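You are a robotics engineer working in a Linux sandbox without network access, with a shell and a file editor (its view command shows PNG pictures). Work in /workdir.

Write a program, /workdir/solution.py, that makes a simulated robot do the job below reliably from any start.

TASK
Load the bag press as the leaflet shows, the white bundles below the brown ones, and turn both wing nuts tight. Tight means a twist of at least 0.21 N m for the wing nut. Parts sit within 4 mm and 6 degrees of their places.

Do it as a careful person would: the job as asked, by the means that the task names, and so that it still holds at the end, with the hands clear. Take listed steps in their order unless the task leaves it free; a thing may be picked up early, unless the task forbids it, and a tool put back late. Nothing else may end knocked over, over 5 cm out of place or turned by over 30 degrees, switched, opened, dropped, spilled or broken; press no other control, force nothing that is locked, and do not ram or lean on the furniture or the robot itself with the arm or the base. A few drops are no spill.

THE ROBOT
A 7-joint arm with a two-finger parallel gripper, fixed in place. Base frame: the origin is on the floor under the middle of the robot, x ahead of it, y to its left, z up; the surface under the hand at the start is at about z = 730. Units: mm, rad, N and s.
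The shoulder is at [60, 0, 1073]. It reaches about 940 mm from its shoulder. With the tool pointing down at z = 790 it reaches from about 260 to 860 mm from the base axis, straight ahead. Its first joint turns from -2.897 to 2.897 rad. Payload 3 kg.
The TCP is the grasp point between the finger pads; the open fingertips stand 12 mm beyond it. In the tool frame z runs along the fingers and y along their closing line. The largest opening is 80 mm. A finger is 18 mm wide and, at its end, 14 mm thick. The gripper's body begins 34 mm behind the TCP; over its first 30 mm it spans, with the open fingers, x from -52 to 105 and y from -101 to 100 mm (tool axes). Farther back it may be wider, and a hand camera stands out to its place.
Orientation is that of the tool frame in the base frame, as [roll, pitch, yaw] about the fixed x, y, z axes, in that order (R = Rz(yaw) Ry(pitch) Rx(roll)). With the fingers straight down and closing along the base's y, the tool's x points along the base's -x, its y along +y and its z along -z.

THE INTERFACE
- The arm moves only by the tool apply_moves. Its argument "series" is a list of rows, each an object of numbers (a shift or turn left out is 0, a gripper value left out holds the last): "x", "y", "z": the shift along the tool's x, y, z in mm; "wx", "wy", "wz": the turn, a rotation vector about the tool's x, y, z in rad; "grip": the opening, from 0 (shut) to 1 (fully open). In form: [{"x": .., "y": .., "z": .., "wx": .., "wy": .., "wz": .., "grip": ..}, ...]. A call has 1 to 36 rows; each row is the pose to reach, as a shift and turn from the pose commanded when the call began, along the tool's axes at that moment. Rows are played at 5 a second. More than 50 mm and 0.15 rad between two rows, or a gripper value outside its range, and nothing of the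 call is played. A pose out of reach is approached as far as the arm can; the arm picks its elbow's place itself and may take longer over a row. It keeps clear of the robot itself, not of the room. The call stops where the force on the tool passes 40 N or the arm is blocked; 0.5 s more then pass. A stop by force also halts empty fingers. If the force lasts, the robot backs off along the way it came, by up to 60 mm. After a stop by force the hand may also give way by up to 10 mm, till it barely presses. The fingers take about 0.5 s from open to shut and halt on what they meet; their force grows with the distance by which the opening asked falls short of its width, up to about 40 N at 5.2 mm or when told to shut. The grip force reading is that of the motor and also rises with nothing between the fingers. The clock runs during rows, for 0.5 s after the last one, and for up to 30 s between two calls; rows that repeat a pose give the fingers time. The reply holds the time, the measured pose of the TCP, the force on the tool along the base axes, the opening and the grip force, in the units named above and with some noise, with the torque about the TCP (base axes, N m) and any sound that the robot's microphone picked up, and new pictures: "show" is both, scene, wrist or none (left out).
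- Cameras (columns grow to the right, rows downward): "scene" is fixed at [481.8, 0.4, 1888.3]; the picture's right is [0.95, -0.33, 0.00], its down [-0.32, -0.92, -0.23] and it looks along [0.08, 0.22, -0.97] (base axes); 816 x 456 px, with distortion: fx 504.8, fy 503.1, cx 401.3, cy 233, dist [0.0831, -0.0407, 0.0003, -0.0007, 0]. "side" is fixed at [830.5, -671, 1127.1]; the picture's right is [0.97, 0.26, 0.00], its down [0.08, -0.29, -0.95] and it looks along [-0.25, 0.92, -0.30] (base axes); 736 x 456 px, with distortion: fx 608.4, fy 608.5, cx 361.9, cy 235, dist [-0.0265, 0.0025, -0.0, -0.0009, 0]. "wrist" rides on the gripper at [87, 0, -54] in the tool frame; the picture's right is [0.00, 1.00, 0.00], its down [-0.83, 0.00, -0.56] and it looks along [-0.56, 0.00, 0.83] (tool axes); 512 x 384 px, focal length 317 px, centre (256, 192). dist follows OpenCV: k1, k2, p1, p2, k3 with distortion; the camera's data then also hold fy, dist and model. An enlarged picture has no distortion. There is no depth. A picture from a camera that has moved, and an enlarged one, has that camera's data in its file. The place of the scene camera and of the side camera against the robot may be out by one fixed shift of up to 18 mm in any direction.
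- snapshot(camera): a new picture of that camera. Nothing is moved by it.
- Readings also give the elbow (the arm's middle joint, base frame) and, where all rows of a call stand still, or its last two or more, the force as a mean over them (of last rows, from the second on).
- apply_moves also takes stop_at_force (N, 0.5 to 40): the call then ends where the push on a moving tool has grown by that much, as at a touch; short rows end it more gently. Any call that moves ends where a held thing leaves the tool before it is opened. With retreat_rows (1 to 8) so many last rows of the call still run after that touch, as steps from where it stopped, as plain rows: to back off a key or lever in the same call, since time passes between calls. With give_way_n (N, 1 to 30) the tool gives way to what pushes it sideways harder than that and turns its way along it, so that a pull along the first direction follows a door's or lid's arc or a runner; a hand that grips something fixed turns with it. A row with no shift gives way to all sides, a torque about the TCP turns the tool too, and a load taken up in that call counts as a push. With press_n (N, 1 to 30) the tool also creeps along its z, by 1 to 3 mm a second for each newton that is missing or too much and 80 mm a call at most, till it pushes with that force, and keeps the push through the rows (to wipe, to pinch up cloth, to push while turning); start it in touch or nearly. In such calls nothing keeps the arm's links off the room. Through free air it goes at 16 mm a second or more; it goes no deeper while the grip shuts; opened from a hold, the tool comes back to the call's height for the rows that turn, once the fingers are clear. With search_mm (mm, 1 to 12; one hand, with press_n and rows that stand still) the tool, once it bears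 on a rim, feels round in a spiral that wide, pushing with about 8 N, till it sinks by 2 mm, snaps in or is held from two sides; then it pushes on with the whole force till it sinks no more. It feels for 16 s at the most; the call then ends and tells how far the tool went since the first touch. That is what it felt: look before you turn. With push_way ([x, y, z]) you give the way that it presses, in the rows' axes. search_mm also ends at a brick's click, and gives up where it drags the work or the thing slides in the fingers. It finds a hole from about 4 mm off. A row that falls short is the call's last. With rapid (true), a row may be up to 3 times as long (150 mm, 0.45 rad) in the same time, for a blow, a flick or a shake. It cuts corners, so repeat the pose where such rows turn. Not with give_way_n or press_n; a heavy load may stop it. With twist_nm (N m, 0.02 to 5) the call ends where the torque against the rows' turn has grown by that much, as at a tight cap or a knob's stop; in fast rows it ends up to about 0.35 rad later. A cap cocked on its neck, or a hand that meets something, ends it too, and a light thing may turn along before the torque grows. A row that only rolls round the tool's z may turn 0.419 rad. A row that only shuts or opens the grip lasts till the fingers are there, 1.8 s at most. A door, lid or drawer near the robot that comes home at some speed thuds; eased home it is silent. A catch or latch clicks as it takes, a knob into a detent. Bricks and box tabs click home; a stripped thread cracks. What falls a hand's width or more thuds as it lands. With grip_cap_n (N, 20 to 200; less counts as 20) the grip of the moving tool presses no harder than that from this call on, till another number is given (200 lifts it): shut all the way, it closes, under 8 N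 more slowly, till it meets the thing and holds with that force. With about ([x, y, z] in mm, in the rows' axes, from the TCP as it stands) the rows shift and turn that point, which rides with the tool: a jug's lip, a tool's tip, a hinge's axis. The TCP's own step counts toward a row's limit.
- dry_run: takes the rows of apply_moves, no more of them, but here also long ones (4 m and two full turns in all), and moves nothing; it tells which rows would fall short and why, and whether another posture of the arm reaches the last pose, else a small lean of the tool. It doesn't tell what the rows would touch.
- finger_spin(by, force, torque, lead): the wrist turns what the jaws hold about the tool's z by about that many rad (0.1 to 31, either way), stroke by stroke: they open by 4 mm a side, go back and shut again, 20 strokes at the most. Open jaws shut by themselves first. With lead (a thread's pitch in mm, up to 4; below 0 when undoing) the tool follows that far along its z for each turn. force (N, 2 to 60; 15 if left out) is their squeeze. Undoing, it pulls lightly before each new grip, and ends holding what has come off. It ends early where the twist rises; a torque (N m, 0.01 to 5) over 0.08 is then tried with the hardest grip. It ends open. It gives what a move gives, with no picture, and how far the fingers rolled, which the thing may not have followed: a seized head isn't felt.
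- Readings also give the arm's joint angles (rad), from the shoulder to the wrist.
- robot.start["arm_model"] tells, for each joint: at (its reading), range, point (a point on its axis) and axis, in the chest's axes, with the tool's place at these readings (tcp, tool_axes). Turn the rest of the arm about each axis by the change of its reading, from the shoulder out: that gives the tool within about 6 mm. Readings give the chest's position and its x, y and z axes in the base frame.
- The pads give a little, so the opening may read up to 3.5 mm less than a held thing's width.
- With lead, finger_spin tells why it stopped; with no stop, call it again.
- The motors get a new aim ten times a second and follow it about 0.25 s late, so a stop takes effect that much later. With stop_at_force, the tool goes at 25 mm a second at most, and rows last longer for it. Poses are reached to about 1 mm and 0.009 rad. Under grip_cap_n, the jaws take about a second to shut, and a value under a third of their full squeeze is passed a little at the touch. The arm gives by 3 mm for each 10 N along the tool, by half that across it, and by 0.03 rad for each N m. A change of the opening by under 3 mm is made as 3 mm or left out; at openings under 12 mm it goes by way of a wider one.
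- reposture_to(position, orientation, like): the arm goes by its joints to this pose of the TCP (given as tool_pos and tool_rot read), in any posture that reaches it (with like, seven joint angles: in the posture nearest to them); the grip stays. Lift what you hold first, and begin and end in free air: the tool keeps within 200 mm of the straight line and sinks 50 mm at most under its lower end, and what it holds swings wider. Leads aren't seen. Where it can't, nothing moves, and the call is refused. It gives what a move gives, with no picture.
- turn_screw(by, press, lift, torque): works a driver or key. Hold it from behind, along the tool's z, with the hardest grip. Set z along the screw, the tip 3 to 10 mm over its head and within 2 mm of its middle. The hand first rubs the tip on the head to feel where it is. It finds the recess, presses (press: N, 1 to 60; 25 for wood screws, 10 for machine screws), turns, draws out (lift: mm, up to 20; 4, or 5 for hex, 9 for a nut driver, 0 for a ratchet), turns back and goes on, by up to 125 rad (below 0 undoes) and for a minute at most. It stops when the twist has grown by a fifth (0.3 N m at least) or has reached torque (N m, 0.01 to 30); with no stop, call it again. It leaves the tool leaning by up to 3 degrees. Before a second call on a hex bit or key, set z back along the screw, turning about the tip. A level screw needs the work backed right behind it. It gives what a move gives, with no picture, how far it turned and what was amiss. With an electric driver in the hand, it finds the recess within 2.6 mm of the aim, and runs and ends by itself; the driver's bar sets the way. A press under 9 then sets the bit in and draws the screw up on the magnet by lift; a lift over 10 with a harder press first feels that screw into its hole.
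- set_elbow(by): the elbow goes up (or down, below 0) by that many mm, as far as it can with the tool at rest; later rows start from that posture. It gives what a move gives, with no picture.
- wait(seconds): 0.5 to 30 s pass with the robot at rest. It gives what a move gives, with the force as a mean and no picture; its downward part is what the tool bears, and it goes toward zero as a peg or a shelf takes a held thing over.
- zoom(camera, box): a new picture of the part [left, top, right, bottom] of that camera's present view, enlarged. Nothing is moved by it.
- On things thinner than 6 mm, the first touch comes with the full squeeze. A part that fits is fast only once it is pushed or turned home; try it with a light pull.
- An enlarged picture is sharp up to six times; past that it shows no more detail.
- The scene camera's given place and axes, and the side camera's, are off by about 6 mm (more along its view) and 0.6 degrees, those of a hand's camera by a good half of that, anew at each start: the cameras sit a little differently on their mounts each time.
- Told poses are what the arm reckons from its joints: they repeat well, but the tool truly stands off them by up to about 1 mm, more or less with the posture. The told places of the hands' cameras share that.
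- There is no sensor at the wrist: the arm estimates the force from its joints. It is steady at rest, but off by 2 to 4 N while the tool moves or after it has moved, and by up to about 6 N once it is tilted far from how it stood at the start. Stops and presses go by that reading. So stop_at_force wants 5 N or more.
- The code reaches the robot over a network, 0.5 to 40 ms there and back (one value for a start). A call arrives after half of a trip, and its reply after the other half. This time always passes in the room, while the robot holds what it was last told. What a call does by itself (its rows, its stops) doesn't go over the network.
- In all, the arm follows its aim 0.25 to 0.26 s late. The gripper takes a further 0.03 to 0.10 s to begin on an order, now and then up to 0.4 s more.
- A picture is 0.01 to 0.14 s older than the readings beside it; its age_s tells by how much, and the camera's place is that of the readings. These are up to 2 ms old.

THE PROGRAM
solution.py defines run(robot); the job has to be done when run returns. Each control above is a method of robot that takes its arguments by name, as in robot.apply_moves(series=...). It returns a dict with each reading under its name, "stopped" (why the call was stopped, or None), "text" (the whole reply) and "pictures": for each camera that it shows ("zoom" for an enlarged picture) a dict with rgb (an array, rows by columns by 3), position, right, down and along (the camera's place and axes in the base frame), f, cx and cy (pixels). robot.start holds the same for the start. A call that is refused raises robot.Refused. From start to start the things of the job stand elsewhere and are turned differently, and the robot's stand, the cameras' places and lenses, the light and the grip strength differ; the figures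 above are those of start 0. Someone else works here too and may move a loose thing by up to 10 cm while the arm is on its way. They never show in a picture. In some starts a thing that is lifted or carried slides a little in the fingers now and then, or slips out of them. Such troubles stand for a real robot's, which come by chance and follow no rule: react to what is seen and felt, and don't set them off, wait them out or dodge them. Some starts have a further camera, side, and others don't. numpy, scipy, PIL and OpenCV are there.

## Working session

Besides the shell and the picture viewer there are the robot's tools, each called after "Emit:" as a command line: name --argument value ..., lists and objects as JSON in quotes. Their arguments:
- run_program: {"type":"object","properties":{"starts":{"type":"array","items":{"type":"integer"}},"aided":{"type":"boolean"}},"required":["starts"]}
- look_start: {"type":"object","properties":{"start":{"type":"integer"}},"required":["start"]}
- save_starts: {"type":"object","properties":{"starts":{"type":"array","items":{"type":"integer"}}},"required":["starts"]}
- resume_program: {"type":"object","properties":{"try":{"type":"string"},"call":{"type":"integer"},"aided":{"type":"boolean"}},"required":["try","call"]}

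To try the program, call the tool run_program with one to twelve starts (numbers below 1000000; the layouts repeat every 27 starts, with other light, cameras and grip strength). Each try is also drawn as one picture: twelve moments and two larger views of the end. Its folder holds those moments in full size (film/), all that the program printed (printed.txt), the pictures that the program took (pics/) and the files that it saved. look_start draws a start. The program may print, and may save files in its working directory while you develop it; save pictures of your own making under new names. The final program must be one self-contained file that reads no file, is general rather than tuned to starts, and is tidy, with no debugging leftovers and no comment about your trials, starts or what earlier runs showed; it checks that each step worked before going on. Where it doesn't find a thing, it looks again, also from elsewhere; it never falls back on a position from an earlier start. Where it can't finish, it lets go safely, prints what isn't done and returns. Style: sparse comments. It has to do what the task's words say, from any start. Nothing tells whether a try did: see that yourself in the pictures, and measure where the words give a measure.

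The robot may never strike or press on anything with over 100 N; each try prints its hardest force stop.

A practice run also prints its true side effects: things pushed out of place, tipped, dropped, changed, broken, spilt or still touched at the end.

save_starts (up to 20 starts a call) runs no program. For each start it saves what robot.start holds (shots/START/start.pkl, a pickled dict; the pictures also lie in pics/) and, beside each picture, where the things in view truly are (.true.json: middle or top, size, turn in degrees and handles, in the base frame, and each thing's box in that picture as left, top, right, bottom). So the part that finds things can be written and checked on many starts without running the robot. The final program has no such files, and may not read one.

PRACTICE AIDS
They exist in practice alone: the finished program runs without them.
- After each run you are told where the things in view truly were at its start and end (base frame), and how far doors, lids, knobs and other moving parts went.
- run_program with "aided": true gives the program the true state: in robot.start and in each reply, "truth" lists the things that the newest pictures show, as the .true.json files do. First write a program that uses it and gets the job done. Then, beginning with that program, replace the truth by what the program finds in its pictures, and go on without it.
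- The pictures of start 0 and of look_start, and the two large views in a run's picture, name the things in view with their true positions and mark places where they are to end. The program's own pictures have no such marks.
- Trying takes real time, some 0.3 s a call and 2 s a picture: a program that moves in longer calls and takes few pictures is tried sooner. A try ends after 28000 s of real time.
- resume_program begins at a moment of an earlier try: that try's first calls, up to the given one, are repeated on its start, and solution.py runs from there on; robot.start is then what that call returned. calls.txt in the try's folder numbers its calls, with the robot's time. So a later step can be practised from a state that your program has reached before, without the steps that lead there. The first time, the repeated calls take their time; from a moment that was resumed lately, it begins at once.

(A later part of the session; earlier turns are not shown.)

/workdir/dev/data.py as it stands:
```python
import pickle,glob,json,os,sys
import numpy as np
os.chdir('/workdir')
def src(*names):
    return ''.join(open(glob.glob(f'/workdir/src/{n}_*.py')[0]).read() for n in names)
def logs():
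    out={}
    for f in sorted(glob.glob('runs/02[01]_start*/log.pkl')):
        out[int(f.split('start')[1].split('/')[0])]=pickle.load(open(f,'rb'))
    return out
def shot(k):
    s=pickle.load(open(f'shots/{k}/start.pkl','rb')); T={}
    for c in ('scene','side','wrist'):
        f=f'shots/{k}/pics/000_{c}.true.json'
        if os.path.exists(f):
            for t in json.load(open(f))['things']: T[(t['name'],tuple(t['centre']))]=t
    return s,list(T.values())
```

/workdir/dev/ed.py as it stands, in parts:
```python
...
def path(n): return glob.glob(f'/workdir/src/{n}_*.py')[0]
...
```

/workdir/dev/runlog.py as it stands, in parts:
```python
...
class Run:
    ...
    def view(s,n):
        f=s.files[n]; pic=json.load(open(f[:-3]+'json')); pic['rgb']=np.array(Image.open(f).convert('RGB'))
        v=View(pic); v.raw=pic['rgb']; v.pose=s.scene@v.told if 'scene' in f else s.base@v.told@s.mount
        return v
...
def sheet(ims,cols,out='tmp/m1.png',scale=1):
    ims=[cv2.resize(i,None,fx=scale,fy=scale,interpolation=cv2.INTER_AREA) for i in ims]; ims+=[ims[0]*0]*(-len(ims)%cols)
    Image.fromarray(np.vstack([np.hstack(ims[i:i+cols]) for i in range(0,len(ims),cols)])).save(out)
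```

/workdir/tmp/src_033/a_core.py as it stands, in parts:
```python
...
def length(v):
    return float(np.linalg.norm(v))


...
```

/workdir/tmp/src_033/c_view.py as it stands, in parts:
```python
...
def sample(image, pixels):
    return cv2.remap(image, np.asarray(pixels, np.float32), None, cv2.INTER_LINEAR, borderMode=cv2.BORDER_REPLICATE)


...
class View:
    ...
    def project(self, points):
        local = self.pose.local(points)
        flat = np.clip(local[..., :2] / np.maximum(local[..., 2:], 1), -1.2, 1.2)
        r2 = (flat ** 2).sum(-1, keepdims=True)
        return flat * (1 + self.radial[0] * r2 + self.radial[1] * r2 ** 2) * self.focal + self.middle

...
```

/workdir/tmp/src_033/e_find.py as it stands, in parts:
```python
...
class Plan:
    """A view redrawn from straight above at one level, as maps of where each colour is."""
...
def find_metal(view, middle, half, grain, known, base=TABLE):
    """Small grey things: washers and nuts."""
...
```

```bash
cd /workdir; dev/lg 035_start47 | sed -n '/> put_nut 1/,$p' | head -50
```

```text
> put_nut 1 #578
. best_fit [<337.3 407.0 867.7 46.1> 0.25]
= nut_on 1
> start_nut 1 #581
. fit_stud 0.94
= stud_tip 1 5.59 -> [330.9, 405.2, 872.0]
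> stand_nut #584
> measure_metal metal<246.9 634.7 730.0 0.0>0.42 #584
. fit_nut [<228.2 629.8 744.6 -64.8/88.4/-95.4> 0.76]
. fit_washer [<242.2 626.9 730.0 0.0/-0.0/-0.0> 0.21]
. greyness 1.00
= identify . metal<246.9 634.7 730.0 0.0>0.42 -> nut<228.2 629.8 744.6 -64.8/88.4/-95.4>0.76
< measure_metal nut<227.7 631.9 739.0 113.6/85.9/82.7>0.67
= read_scene . leaflet<550.9 610.7 730.0 -45.1>0.97 rest<261.1 595.2 730.0 140.8>0.83 metal<246.9 634.7 730.0 0.0>0.42
> measure_metal metal<246.9 634.7 730.0 0.0>0.42 #596
. fit_nut [<228.7 630.1 743.9 -40.8/88.3/-71.0> 0.74]
. fit_washer [<242.8 626.8 730.0 -0.0/0.0/-0.0> 0.24]
. greyness 1.00
= identify . metal<246.9 634.7 730.0 0.0>0.42 -> nut<228.7 630.1 743.9 -40.8/88.3/-71.0>0.74
< measure_metal nut<228.1 631.8 738.9 -36.5/88.9/-66.5>0.80
= slabs_in . [669.6, -112.8, 730.0] -> []
= look_around [669.6, -112.8, 730.0]
= slabs_in . [443.4, 113.7, 730.0] -> []
= look_around [443.4, 113.7, 730.0]
= slabs_in . [654.3, 176.3, 730.0] -> []
= look_around [654.3, 176.3, 730.0]
= slabs_in . [349.9, 275.4, 730.0] -> []
= look_around [349.9, 275.4, 730.0]
= slabs_in . [509.4, 426.9, 730.0] -> []
= look_around [509.4, 426.9, 730.0] metal<544.4 604.4 730.0 0.0>0.21 metal<499.4 649.4 730.0 0.0>0.20 metal<611.9 535.7 730.0 0.0>0.17
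> measure_metal metal<544.4 604.4 730.0 0.0>0.21 #619
. fit_nut [<530.0 626.4 746.1 44.9/69.0/179.9> 0.36]
. fit_washer [<579.8 605.9 730.0 0.0> 0.13]
= identify . metal<544.4 604.4 730.0 0.0>0.21
> measure_metal metal<499.4 649.4 730.0 0.0>0.20 #621
. fit_nut [<496.9 659.3 745.9 44.8/67.5/179.8> 0.39]
. fit_washer [<531.0 655.4 730.0 0.0> 0.14]
= identify . metal<499.4 649.4 730.0 0.0>0.20
> measure_metal metal<611.9 535.7 730.0 0.0>0.17 #623
. fit_nut [<613.0 543.7 745.9 45.7/68.9/-179.5> 0.43]
. fit_washer [<606.8 544.7 730.0 -0.0/0.0/-0.0> 0.20]
= identify . metal<611.9 535.7 730.0 0.0>0.17
= slabs_in . [193.2, 377.0, 730.0] -> [rest<258.0 590.1 730.0 141.7>0.61]
= look_around [193.2, 377.0, 730.0]
= slabs_in . [266.6, 584.5, 730.0] -> []
= look_around [266.6, 584.5, 730.0] metal<461.6 685.7 730.0 0.0>0.23 metal<485.3 663.2 730.0 0.0>0.21 metal<509.1 639.5 730.0 0.0>0.20 metal<429.1 718.2 730.0 0.0>0.18
> measure_metal metal<461.6 685.7 730.0 0.0>0.23 #631
. fit_nut [<450.2 705.2 746.0 45.6/65.4/-179.5> 0.39]
. fit_washer [<484.0 702.4 730.0 -0.0/-0.0/0.0> 0.09]
= identify . metal<461.6 685.7 730.0 0.0>0.23
```

```bash
cd /workdir; dev/lg 035_start28 | sed -n '/> put_nut -1/,$p' | grep -v -e '^\. ' -e settle | head -90
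```

```text
> put_nut -1 #379
= nut_on -1
> start_nut -1 #383
= stud_tip -1 4.71 -> [724.9, -120.2, 872.1]
> stand_nut #385
> measure_metal metal<664.6 510.2 730.0 0.0>0.50 #385
= identify . metal<664.6 510.2 730.0 0.0>0.50 -> nut<657.6 510.4 738.7 -107.3/88.5/-92.2>0.75
< measure_metal nut<657.1 510.3 739.1 -114.0/87.4/-99.2>0.78
> pick nut<657.1 510.3 739.1 -114.0/87.4/-99.2>0.78 G<675.5 505.5 745.5 h-14.8/15.0>62 #391
> check nut<657.1 510.3 739.1 -114.0/87.4/-99.2>0.78 #397
fit <-0.8 -0.6 0.5 1.1/-0.1/-0.8> 0.69
> take nut<657.1 510.3 739.1 -114.0/87.4/-99.2>0.78 G<675.5 505.5 745.5 h-14.8/15.0>62 #398
= lower 745.52 8 -> True <675.7 505.5 745.2 h-14.7/14.9> F [0.9, -0.3, -1.6] T -0.02 op 61.80 
= grip 0 -> 49.20 <675.8 505.5 745.3 h-14.7/14.9> F [1.0, -0.3, -1.5] T -0.03 op 49.20 
> set_down <554.6 240.7 745.5 h0.0/15.0> #401
= lower 745.52 7 -> True <555.3 241.4 745.5 h-0.0/15.2> F [0.6, -2.0, 0.1] T 0.08 op 49.20 
= grip 63.20 -> 63.20 <555.3 241.3 745.5 h-0.0/15.2> F [0.5, -2.1, -0.2] T 0.09 op 63.20 
< set_down nut<536.0 241.3 739.2 -93.1/87.6/-93.0>1.00
> measure_metal nut<536.0 241.3 739.2 -93.1/87.6/-93.0>1.00 #407
= identify . nut<536.0 241.3 739.2 -93.1/87.6/-93.0>1.00 -> nut<535.7 241.7 739.5 -96.5/87.6/-96.5>0.76
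< measure_metal nut<535.4 242.0 739.4 -121.5/86.2/-121.5>0.82
> raise_nut nut<535.4 242.0 739.4 -121.5/86.2/-121.5>0.82 G<554.4 241.9 746.5 h179.9/42.0>62 #412
> pick nut<535.4 242.0 739.4 -121.5/86.2/-121.5>0.82 G<554.4 241.9 746.5 h179.9/42.0>62 #412
> check nut<535.4 242.0 739.4 -121.5/86.2/-121.5>0.82 #419
fit <0.4 -0.4 -0.6 0.3/-1.3/0.6> 0.77
> take nut<535.4 242.0 739.4 -121.5/86.2/-121.5>0.82 G<554.4 241.9 746.5 h179.9/42.0>62 #420
= lower 746.54 8 -> True <554.2 241.5 746.6 h179.9/41.9> F [-0.9, -0.4, -1.0] T -0.11 op 62.00 
= grip 0 -> 49.20 <554.1 241.5 746.6 h179.9/41.9> F [-0.9, -0.4, -1.0] T -0.11 op 49.20 
> set_down <554.6 240.7 753.4 h0.0/-28.0> #423
= lower 753.41 7 -> True <554.2 240.4 753.3 h0.1/-27.9> F [0.5, 0.6, -0.8] T 0.01 op 49.20 
= grip 63.20 -> 63.20 <554.2 240.4 753.3 h0.1/-27.9> F [0.6, 0.7, -0.4] T 0.02 op 63.20 
< set_down nut<553.9 240.4 733.3 176.6/22.2/-1.3>1.00
< raise_nut nut<553.9 240.4 733.3 176.6/22.2/-1.3>1.00
> measure_metal nut<553.9 240.4 733.3 176.6/22.2/-1.3>1.00 #431
= identify . nut<553.9 240.4 733.3 176.6/22.2/-1.3>1.00 -> nut<555.2 239.2 732.5 3.6/-6.7/-4.2>0.56
< measure_metal nut<554.7 240.5 730.0 -1.4>0.64
< stand_nut [nut<554.7 240.5 730.0 -1.4>0.64 G<554.7 240.5 749.0 h-1.4/0.0>62]
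> pick nut<554.7 240.5 730.0 -1.4>0.64 G<554.7 240.5 749.0 h-1.4/0.0>62 #437
> check nut<554.7 240.5 730.0 -1.4>0.64 #444
fit <1.2 -0.1 0.2 0.1/-0.6/0.1> 0.59
> take nut<554.7 240.5 730.0 -1.4>0.64 G<554.7 240.5 749.0 h-1.4/0.0>62 #445
= lower 749.00 8 -> True <554.6 241.3 749.2 h-1.5/-0.1> F [2.7, -0.6, 0.1] T -0.04 op 62.00 
= grip 0 -> 49.30 <554.6 241.2 749.1 h-1.5/0.0> F [2.7, -0.6, 0.1] T -0.04 op 49.30 
STOP #448 stopped in row 4: the held thing left the tool; the commanded pose is now the measured one
!! take the nut slipped out
> recover #448
= grip 80 -> 80.00 <554.1 240.2 925.0 h-1.5/0.2> F [0.7, -0.7, -2.8] T -0.10 op 80.00 
= nut_on -1
> put_nut -1 #454
= nut_on -1
> start_nut -1 #456
= stud_tip -1 4.71 -> [724.8, -120.0, 872.1]
> stand_nut #458
= slabs_in . [554.2, 240.2, 730.0] -> [rest<819.7 276.1 730.0 98.9>0.91]
= look_around [554.2, 240.2, 730.0] metal<880.6 -71.8 730.0 0.0>0.25 metal<666.6 478.2 730.0 0.0>0.18 metal<575.5 508.9 730.0 0.0>0.55 metal<558.0 481.4 730.0 0.0>0.23
> measure_metal metal<575.5 508.9 730.0 0.0>0.55 #461
= identify . metal<575.5 508.9 730.0 0.0>0.55 -> nut<568.4 516.1 738.6 -172.6/88.5/-122.2>0.89
< measure_metal nut<568.0 515.9 739.2 -168.8/87.6/-118.4>0.83
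> pick nut<568.0 515.9 739.2 -168.8/87.6/-118.4>0.83 G<575.0 507.4 743.6 h49.6/0.0>46 #467
> check nut<568.0 515.9 739.2 -168.8/87.6/-118.4>0.83 #475
fit <0.4 -1.5 0.4 2.2/-0.5/0.1> 0.71
> take nut<568.0 515.9 739.2 -168.8/87.6/-118.4>0.83 G<575.0 507.4 743.6 h49.6/0.0>46 #476
= lower 743.60 8 -> True <574.7 507.7 743.4 h49.5/-0.1> F [0.0, -2.0, 0.0] T 0.02 op 46.00 
= grip 0 -> 14.20 <574.6 507.7 743.3 h49.5/-0.1> F [0.0, -2.0, -0.4] T 0.01 op 14.20 
> set_down <554.6 240.8 743.6 h-90.0/0.0> #479
= lower 743.60 7 -> True <554.6 240.7 744.0 h-90.3/0.2> F [0.2, -2.3, -0.5] T -0.01 op 14.20 
= grip 46 -> 46.20 <554.6 240.7 743.9 h-90.3/0.2> F [0.2, -2.4, -0.2] T 0.00 op 46.20 
< set_down nut<567.4 238.7 739.8 49.1/87.9/-120.7>1.00
> measure_metal nut<567.4 238.7 739.8 49.1/87.9/-120.7>1.00 #486
= identify . nut<567.4 238.7 739.8 49.1/87.9/-120.7>1.00 -> nut<561.4 240.4 739.3 95.9/87.9/-83.9>0.73
< measure_metal nut<561.6 241.0 739.0 -99.0/87.5/82.0>0.77
> pick nut<561.6 241.0 739.0 -99.0/87.5/82.0>0.77 G<542.6 241.3 743.6 h-0.9/0.0>62 #490
> check nut<561.6 241.0 739.0 -99.0/87.5/82.0>0.77 #497
fit <-0.1 0.7 0.4 -0.2/-0.5/-0.7> 0.63
> take nut<561.6 241.0 739.0 -99.0/87.5/82.0>0.77 G<542.6 241.3 743.6 h-0.9/0.0>62 #498
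= lower 743.60 8 -> False <542.7 241.2 760.1 h-0.9/-0.3> F [0.4, -0.4, 0.6] T -0.01 op 62.20 2: the force on the tool chang
!! take the hand met something over the nut
> recover #499
= grip 80 -> 80.00 <542.5 240.5 925.0 h-1.0/-0.2> F [1.8, -1.7, -0.1] T 0.01 op 80.00 
= nut_on -1
> put_nut -1 #505
= nut_on -1
> start_nut -1 #507
= stud_tip -1 4.71 -> [724.8, -120.0, 872.1]
> stand_nut #509
= slabs_in . [542.7, 241.2, 730.0] -> [rest<819.9 275.9 730.0 99.3>0.88]
= look_around [542.7, 241.2, 730.0] metal<880.6 -71.8 730.0 0.0>0.25 metal<666.6 478.2 730.0 0.0>0.18 metal<558.0 481.4 730.0 0.0>0.23 metal<507.7 216.2 730.0 0.0>0.27 me
> measure_metal nut<561.6 241.0 739.0 -99.0/87.5/82.0>0.77 #512
= identify . nut<561.6 241.0 739.0 -99.0/87.5/82.0>0.77 -> nut<561.8 240.6 739.4 103.6/87.9/-76.8>0.70
< measure_metal nut<561.9 241.1 739.1 -73.4/87.4/106.9>0.79
```

```bash
cd /workdir; dev/lg 035_start30 | sed -n '/> put_nut -1/,$p' | grep -v -e '^\. ' -e settle | grep -B22 -A8 -E '^!! (set_down|take)' | head -90
```

```text
> check nut<117.9 561.1 739.1 -24.1/86.4/97.6>0.82 #399
fit <-0.4 0.2 0.1 -1.2/0.2/0.2> 0.68
> take nut<117.9 561.1 739.1 -24.1/86.4/97.6>0.82 G<107.9 544.9 743.6 h58.3/0.0>62 #400
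= lower 743.60 8 -> True <108.0 545.8 743.2 h58.1/-0.1> F [1.7, -0.8, 0.6] T 0.00 op 61.70 
= grip 0 -> 48.70 <108.0 545.7 743.1 h58.1/-0.1> F [1.6, -0.8, 0.7] T 0.00 op 48.70 
> set_down <119.7 546.8 743.6 h45.0/0.0> #403
= lower 743.60 7 -> True <119.4 547.0 743.2 h44.8/0.0> F [0.6, 0.9, 1.3] T 0.02 op 48.70 
= grip 62.70 -> 62.90 <119.4 547.0 743.1 h44.8/0.0> F [0.6, 1.0, 1.5] T 0.01 op 62.90 
< set_down nut<132.3 559.9 739.1 -35.1/86.5/99.9>1.00
> measure_metal nut<132.3 559.9 739.1 -35.1/86.5/99.9>1.00 #408
= identify . nut<132.3 559.9 739.1 -35.1/86.5/99.9>1.00 -> nut<132.6 559.7 739.5 -53.2/86.5/83.1>0.76
< measure_metal nut<132.2 560.0 739.0 -45.7/85.8/89.7>0.81
> raise_nut nut<132.2 560.0 739.0 -45.7/85.8/89.7>0.81 G<118.7 546.7 746.0 h-135.4/-20.0>62 #415
> pick nut<132.2 560.0 739.0 -45.7/85.8/89.7>0.81 G<118.7 546.7 746.0 h-135.4/-20.0>62 #415
> check nut<132.2 560.0 739.0 -45.7/85.8/89.7>0.81 #423
fit <-0.9 0.7 0.8 -3.4/0.8/0.9> 0.70
> take nut<132.2 560.0 739.0 -45.7/85.8/89.7>0.81 G<118.7 546.7 746.0 h-135.4/-20.0>62 #424
= lower 745.95 8 -> True <119.2 547.1 746.3 h-135.6/-19.8> F [0.8, 1.3, -0.5] T -0.01 op 61.70 
= grip 0 -> 49.00 <118.6 546.8 746.5 h-135.5/-20.0> F [0.8, 0.5, 1.3] T -0.01 op 49.00 
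> set_down <122.4 571.6 754.2 h-165.0/45.0> #427
STOP #428 stopped in row 6: the held thing left the tool; the commanded pose is now the measured one
key heard thud, thud
!! set_down stopped in row 6: the held thing left the tool; the commanded pose is now the measured one
> recover #428
key heard thud, thud
= grip 80 -> 79.70 <120.5 559.0 924.6 h-149.4/12.4> F [0.0, 0.6, 1.0] T 0.08 op 79.70 
= nut_on -1
> put_nut -1 #431
= nut_on -1
> start_nut -1 #433
= stud_tip -1 5.56 -> [486.0, 351.1, 871.9]
> stand_nut #436
= slabs_in . [120.6, 559.1, 730.0] -> [rest<306.7 701.0 730.0 132.1>0.87]
= look_around [120.6, 559.1, 730.0] metal<607.4 30.7 730.0 0.0>0.17 metal<790.5 453.9 730.0 0.0>0.24 metal<756.8 483.9 730.0 0.0>0.21 metal<814.3 431.4 730.0 0.0>0.20 met
> measure_metal metal<458.7 770.6 730.0 0.0>0.48 #439
= identify . metal<458.7 770.6 730.0 0.0>0.48 -> nut<468.5 768.2 738.7 -64.6/88.9/126.2>0.71
< measure_metal nut<468.1 767.9 739.0 -98.7/88.5/92.2>0.72
> pick nut<468.1 767.9 739.0 -98.7/88.5/92.2>0.72 G<453.6 762.9 746.6 h29.1/38.0>62 #443
> check nut<468.1 767.9 739.0 -98.7/88.5/92.2>0.72 #445
fit <0.3 0.7 -0.2 -0.5/-0.2/-0.7> 0.82
> take nut<468.1 767.9 739.0 -98.7/88.5/92.2>0.72 G<453.6 762.9 746.6 h29.1/38.0>62 #446
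= lower 746.60 8 -> True <453.4 763.0 747.2 h29.1/38.1> F [-0.1, -0.2, 1.7] T -0.06 op 61.70 
= grip 0 -> 15.20 <453.4 763.3 747.2 h28.8/38.2> F [0.4, 1.0, 3.3] T -0.05 op 15.20 
STOP #449 stopped in row 5: the held thing left the tool; the commanded pose is now the measured one
!! take the nut slipped out
> recover #449
= grip 80 -> 80.00 <453.8 762.7 924.8 h28.8/38.1> F [0.4, 0.8, -1.2] T -0.10 op 80.00 
= nut_on -1
> put_nut -1 #453
= nut_on -1
> start_nut -1 #455
= stud_tip -1 5.56 -> [486.1, 351.2, 871.9]
> stand_nut #457
```

```bash
cd /workdir; cat > tmp/a.py <<'E'
exec(open('/workdir/dev/runlog.py').read())
ims=[]
r=Run('035_start47'); ks=list(r.files); ims+=[r.view(k).raw for k in ks if 584<k<=600 and r.view(k).raw.shape[1]==512][:2]
r=Run('035_start28'); ks=list(r.files); print([k for k in ks if 448<k<=515]); ims+=[r.view(k).raw for k in ks if k in(461,498,512)]
r=Run('035_start30'); ks=list(r.files); print([k for k in ks if 428<k<=470]); ims+=[r.view(k).raw for k in ks if k==439 or 457<k<463][:3]
sheet([cv2.resize(i,(448,336)) for i in ims],4)
E
python3 tmp/a.py; dev/lg 035_start30 | sed -n '/> stand_nut #457/,$p' | grep -v -e '^\. ' -e settle | head -24;  dev/lg 035_start41 | grep -v -e '^\. ' -e settle | grep -B3 -A3 -E '^!! ' | head -50
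```

```text
[454, 456, 458, 461, 464, 467, 476, 488, 490, 498, 505, 507, 509, 512, 514]
[431, 433, 436, 439, 441, 443, 446, 453, 455, 457, 459, 461, 464]
> stand_nut #457
= slabs_in . [453.9, 762.7, 730.0] -> [rest<306.0 700.7 730.0 131.8>0.97]
= look_around [453.9, 762.7, 730.0] metal<607.4 30.7 730.0 0.0>0.17 metal<790.5 453.9 730.0 0.0>0.24 metal<756.8 483.9 730.0 0.0>0.21 metal<814.3 431.4 730.0 0.0>0.20 met
> measure_metal metal<421.4 704.0 730.0 0.0>0.47 #459
= identify . metal<421.4 704.0 730.0 0.0>0.47 -> nut<430.4 705.9 737.6 -55.8/87.9/114.8>0.76
< measure_metal nut<430.0 705.1 739.0 -79.8/86.6/90.8>0.80
> raise_nut nut<430.0 705.1 739.0 -79.8/86.6/90.8>0.80 G<411.2 702.0 746.6 h9.4/35.0>62 #464
> pick nut<430.0 705.1 739.0 -79.8/86.6/90.8>0.80 G<411.2 702.0 746.6 h9.4/35.0>62 #464
> check nut<430.0 705.1 739.0 -79.8/86.6/90.8>0.80 #471
fit <-0.4 0.2 -0.7 -1.2/-0.0/-0.6> 0.85
> take nut<430.0 705.1 739.0 -79.8/86.6/90.8>0.80 G<411.2 702.0 746.6 h9.4/35.0>62 #472
= lower 746.59 8 -> True <411.0 702.4 746.5 h9.4/35.3> F [0.9, 0.0, -0.1] T -0.11 op 62.00 
= grip 0 -> 49.00 <411.2 702.0 746.2 h9.2/35.1> F [1.0, -0.3, -0.3] T -0.09 op 49.00 
> set_down <152.3 567.6 754.3 h-15.0/-28.0> #475
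= lower 754.28 7 -> True <152.7 568.1 754.5 h-14.7/-28.1> F [1.6, -0.3, 1.4] T 0.03 op 49.00 
= grip 63.00 -> 62.90 <152.6 568.1 754.5 h-14.7/-28.1> F [1.4, -0.3, 1.2] T 0.03 op 62.90 
< set_down nut<154.7 567.7 734.3 168.9/26.9/1.4>1.00
< raise_nut nut<154.7 567.7 734.3 168.9/26.9/1.4>1.00
> measure_metal nut<154.7 567.7 734.3 168.9/26.9/1.4>1.00 #481
= identify . nut<154.7 567.7 734.3 168.9/26.9/1.4>1.00 -> nut<158.0 566.2 732.5 164.9/1.6/-3.0>0.69
< measure_metal nut<157.9 566.7 730.0 165.0>0.61
< stand_nut [nut<157.9 566.7 730.0 165.0>0.61 G<157.9 566.7 749.0 h-15.0/0.0>62]
> pick nut<157.9 566.7 730.0 165.0>0.61 G<157.9 566.7 749.0 h-15.0/0.0>62 #487
> check nut<157.9 566.7 730.0 165.0>0.61 #493
= lower 756.00 8 -> True <312.3 679.6 756.3 h35.2/0.1> F [0.5, 1.0, 0.4] T -0.13 op 39.80 
= grip 0 -> 28.90 <312.4 679.6 756.6 h35.2/-0.3> F [0.3, 0.0, 1.0] T -0.03 op 28.90 
STOP #349 stopped in row 4: the held thing left the tool; the commanded pose is now the measured one
!! take the washer slipped out
> recover #349
= grip 80 -> 80.10 <312.8 680.0 925.6 h35.2/-0.3> F [-0.2, 1.1, -0.1] T 0.08 op 80.10 
= washer_on 1 -> False
--
> hold_over [<401.5 532.8 871.9 55.0>] 3 #545
STOP #546 stopped in row 4: the held thing left the tool; the commanded pose is now the measured one
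key heard thud
!! hold_over stopped in row 4: the held thing left the tool; the commanded pose is now the measured one
> recover #546
= grip 80 -> 80.10 <251.6 557.5 924.5 h41.4/-0.6> F [-3.1, 1.5, -2.1] T 0.02 op 80.10 
= nut_on 1
--
> set_down <147.9 542.8 753.1 h-45.0/-28.0> #573
STOP #574 stopped in row 9: the held thing left the tool; the commanded pose is now the measured one
key heard thud
!! set_down stopped in row 9: the held thing left the tool; the commanded pose is now the measured one
> recover #574
= grip 80 -> 79.60 <149.3 589.2 924.5 h-95.8/1.1> F [-2.9, 1.8, 0.8] T 0.10 op 79.60 
= nut_on 1
--
> set_down <176.1 537.5 748.0 h-105.0/-19.1> #600
STOP #602 stopped in row 4: the held thing left the tool; the commanded pose is now the measured one
key heard thud
!! set_down stopped in row 4: the held thing left the tool; the commanded pose is now the measured one
> recover #602
= grip 80 -> 80.10 <176.3 537.2 924.9 h-104.9/-19.2> F [-1.3, 1.9, -1.9] T 0.06 op 80.10 
= nut_on 1
```

View /workdir/tmp/m1.png

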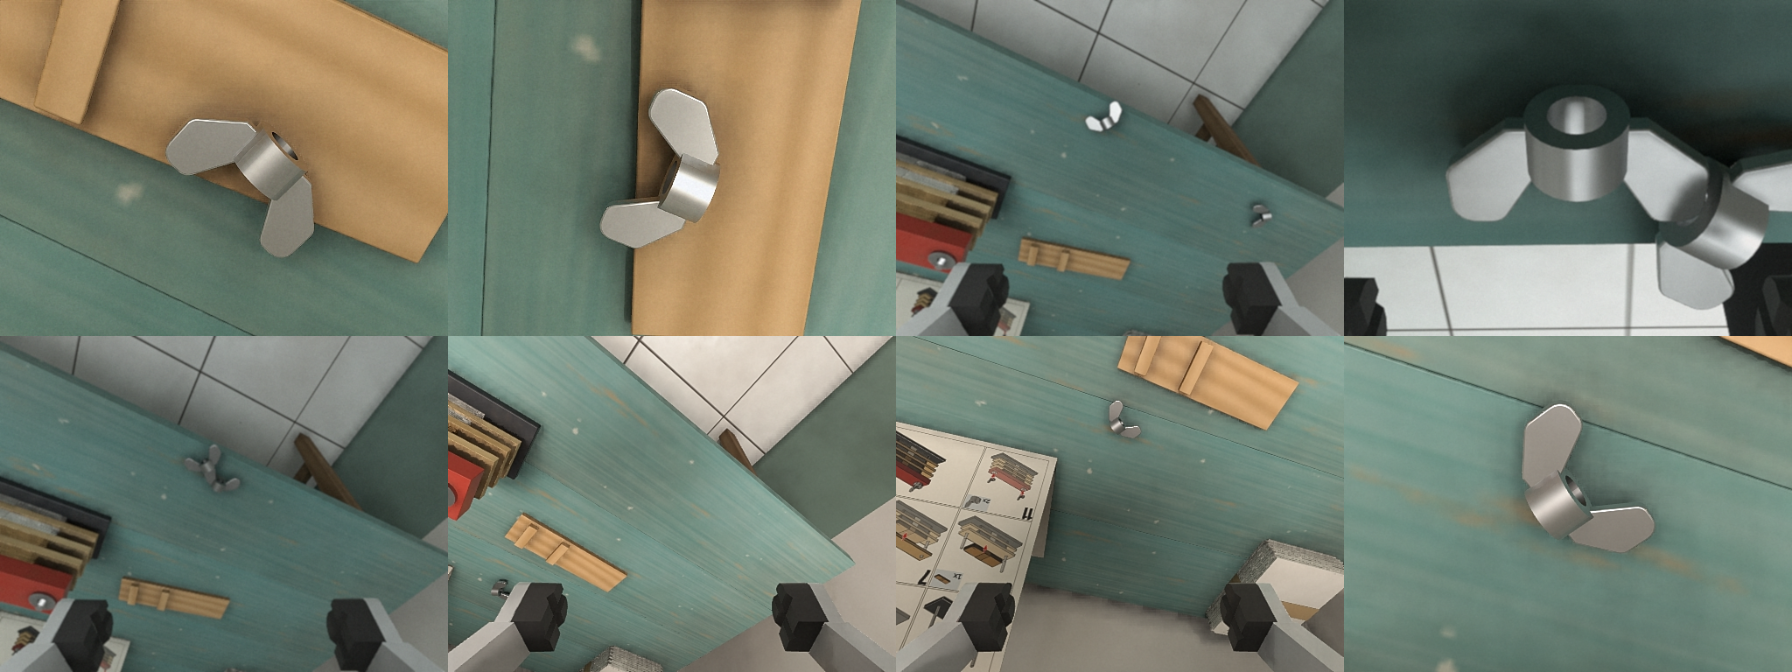

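```bash
cd /workdir; dev/lg 035_start28 'look_around \[554' 700; cat dev/t_draw.py; cat > tmp/a.py <<'E'
exec(open('/workdir/dev/runlog.py').read())
r=Run('035_start28'); v=r.view(461); mid=np.array([554,240,730.])
print([(t.pose.p.round(),round(t.score,2)) for t in find_metal(v,mid,300,1.25,[])])
pl=Plan(v,mid,200,744,1.25)
a=sample(v.rgb,v.project(pl.points)).astype(np.uint8)
g=np.uint8(pl.maps['grey']*(pl.tones[...,1]>-0.045)); g2=cv2.morphologyEx(g,cv2.MORPH_OPEN,np.ones((4,4)))
sheet([a,np.dstack([g*255]*3),np.dstack([g2*255]*3)],3,scale=1.3)
E
python3 tmp/a.py
```

```text
= look_around [554.2, 240.2, 730.0] metal<880.6 -71.8 730.0 0.0>0.25 metal<666.6 478.2 730.0 0.0>0.18 metal<575.5 508.9 730.0 0.0>0.55 metal<558.0 481.4 730.0 0.0>0.23
exec(open('/workdir/dev/t_plan.py').read().split("if __name__")[0])
from PIL import Image
def drawroom(room,plan,extra=(),S=.42):
    im=np.full((430,430,3),255,np.uint8); c=room.bed.p; az=plan.chain.azimuth(c); F=Pose(plan.chain.polar(az,640,0),yawed(az))
    def px(p):
        l=F.local(np.asarray(p,float)); return np.int32(np.stack([215-l[...,1]*S,215-l[...,0]*S],-1))
    for r in (794,882): cv2.polylines(im,[px([plan.chain.polar(az+a,r,0) for a in np.linspace(-1,1,50)])],False,(180,180,180))
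    cv2.polylines(im,[px(np.c_[room.area[:,0],np.zeros(len(room.area))])],True,(0,160,0))
    col={'bed':(0,0,0),'stud':(0,0,255),'white bundle':(150,150,150),'brown bundle':(140,90,30),'board':(230,170,60),'beam':(220,0,0),'rest':(0,160,160),'leaflet':(160,0,160)}
    for t in room.obstacles():
        m,h=box_of(t); P=m.place(np.array(list(product((-1,1),repeat=3)))*h)
        cv2.polylines(im,[cv2.convexHull(px(P))],True,col.get(t.kind,(0,0,255)))
    for p in extra: cv2.circle(im,tuple(int(v) for v in px(p)),2,(255,0,255),-1)
    return im
if __name__=='__main__':
    ims=[]
    for k in map(int,sys.argv[1:]):
        room,plan=setup(k); im=drawroom(room,plan); cv2.putText(im,str(k),(5,20),0,.7,(0,0,0)); ims.append(im)
    ims+=[ims[0]*0]*(-len(ims)%3)
    Image.fromarray(np.vstack([np.hstack(ims[i:i+3]) for i in range(0,len(ims),3)])).save('tmp/m1.png')
[(array([576., 509., 730.]), 0.55), (array([559., 481., 730.]), 0.23)]
```

View /workdir/tmp/m1.png

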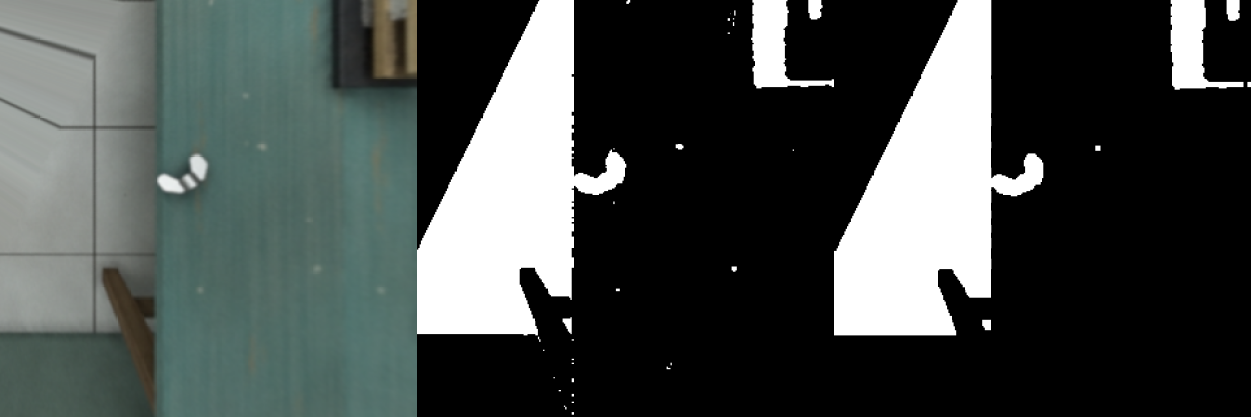

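```bash
cd /workdir; cat > tmp/a.py <<'E'
exec(open('/workdir/dev/runlog.py').read())
for d in sorted(glob.glob('runs/0[23]*_start*')):
    if not os.path.exists(d+'/log.txt'): continue
    L=[l.strip() for l in open(d+'/log.txt')]
    takes=sum(l.startswith('> take') for l in L); out=[]
    for i,l in enumerate(L):
        if l.startswith('STOP') and 'left the tool' in l:
            kind=[x for x in L[:i] if x.startswith('> take')][-1][7:].split('<')[0]
            ph=[x for x in L[i:] if x.startswith('!!')][0].split()[1]
            g=[x for x in L[i:] if x.startswith('= grip 80')][0]; p=np.array(re.findall(r'<([^<>]*)>',g)[0].split()[:2],float)
            f=[x for x in L[i:] if re.match(r'< measure_(metal|slab) '+kind,x)]
            q=np.array(re.findall(r'<([^<>]*)>',f[0])[-1].split()[:2],float) if f else p*np.nan
            out.append('%s/%s/r%s:%.0f'%(kind[:6],ph,l.split('row ')[1].split(':')[0],length(q-p)))
    if out: print(d[5:],takes,' '.join(out))
E
python3 tmp/a.py
```

```text
023_start4 18 board/take/r4:146 board/take/r6:18 nut/hold_over/r6:49
023_start8 24 board/take/r3:19 nut/set_down/r4:305 nut/take/r5:1021
024_start5 17 washer/take/r5:2
024_start8 16 beam/take/r6:17 washer/take/r6:1
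025_start3 19 board/take/r6:19 board/hold_over/r4:68
025_start6 21 nut/hold_over/r3:138
029_start3 21 brown /hold_over/r6:107 nut/take/r5:5
031_start12 16 nut/take/r5:11
031_start13 21 nut/take/r4:34 nut/set_down/r5:23 nut/set_down/r9:37
031_start16 17 board/take/r4:37 washer/take/r4:1
033_start31 16 nut/take/r4:23
033_start41 7 white /set_down/r2:nan
033_start45 17 white /take/r3:21
035_start28 22 white /hold_over/r6:317 nut/take/r4:276
035_start30 16 nut/set_down/r6:406 nut/take/r5:62
035_start41 21 washer/take/r4:1 nut/hold_over/r4:140 nut/set_down/r9:35 nut/set_down/r4:78
035_start47 14 board/take/r4:16
```

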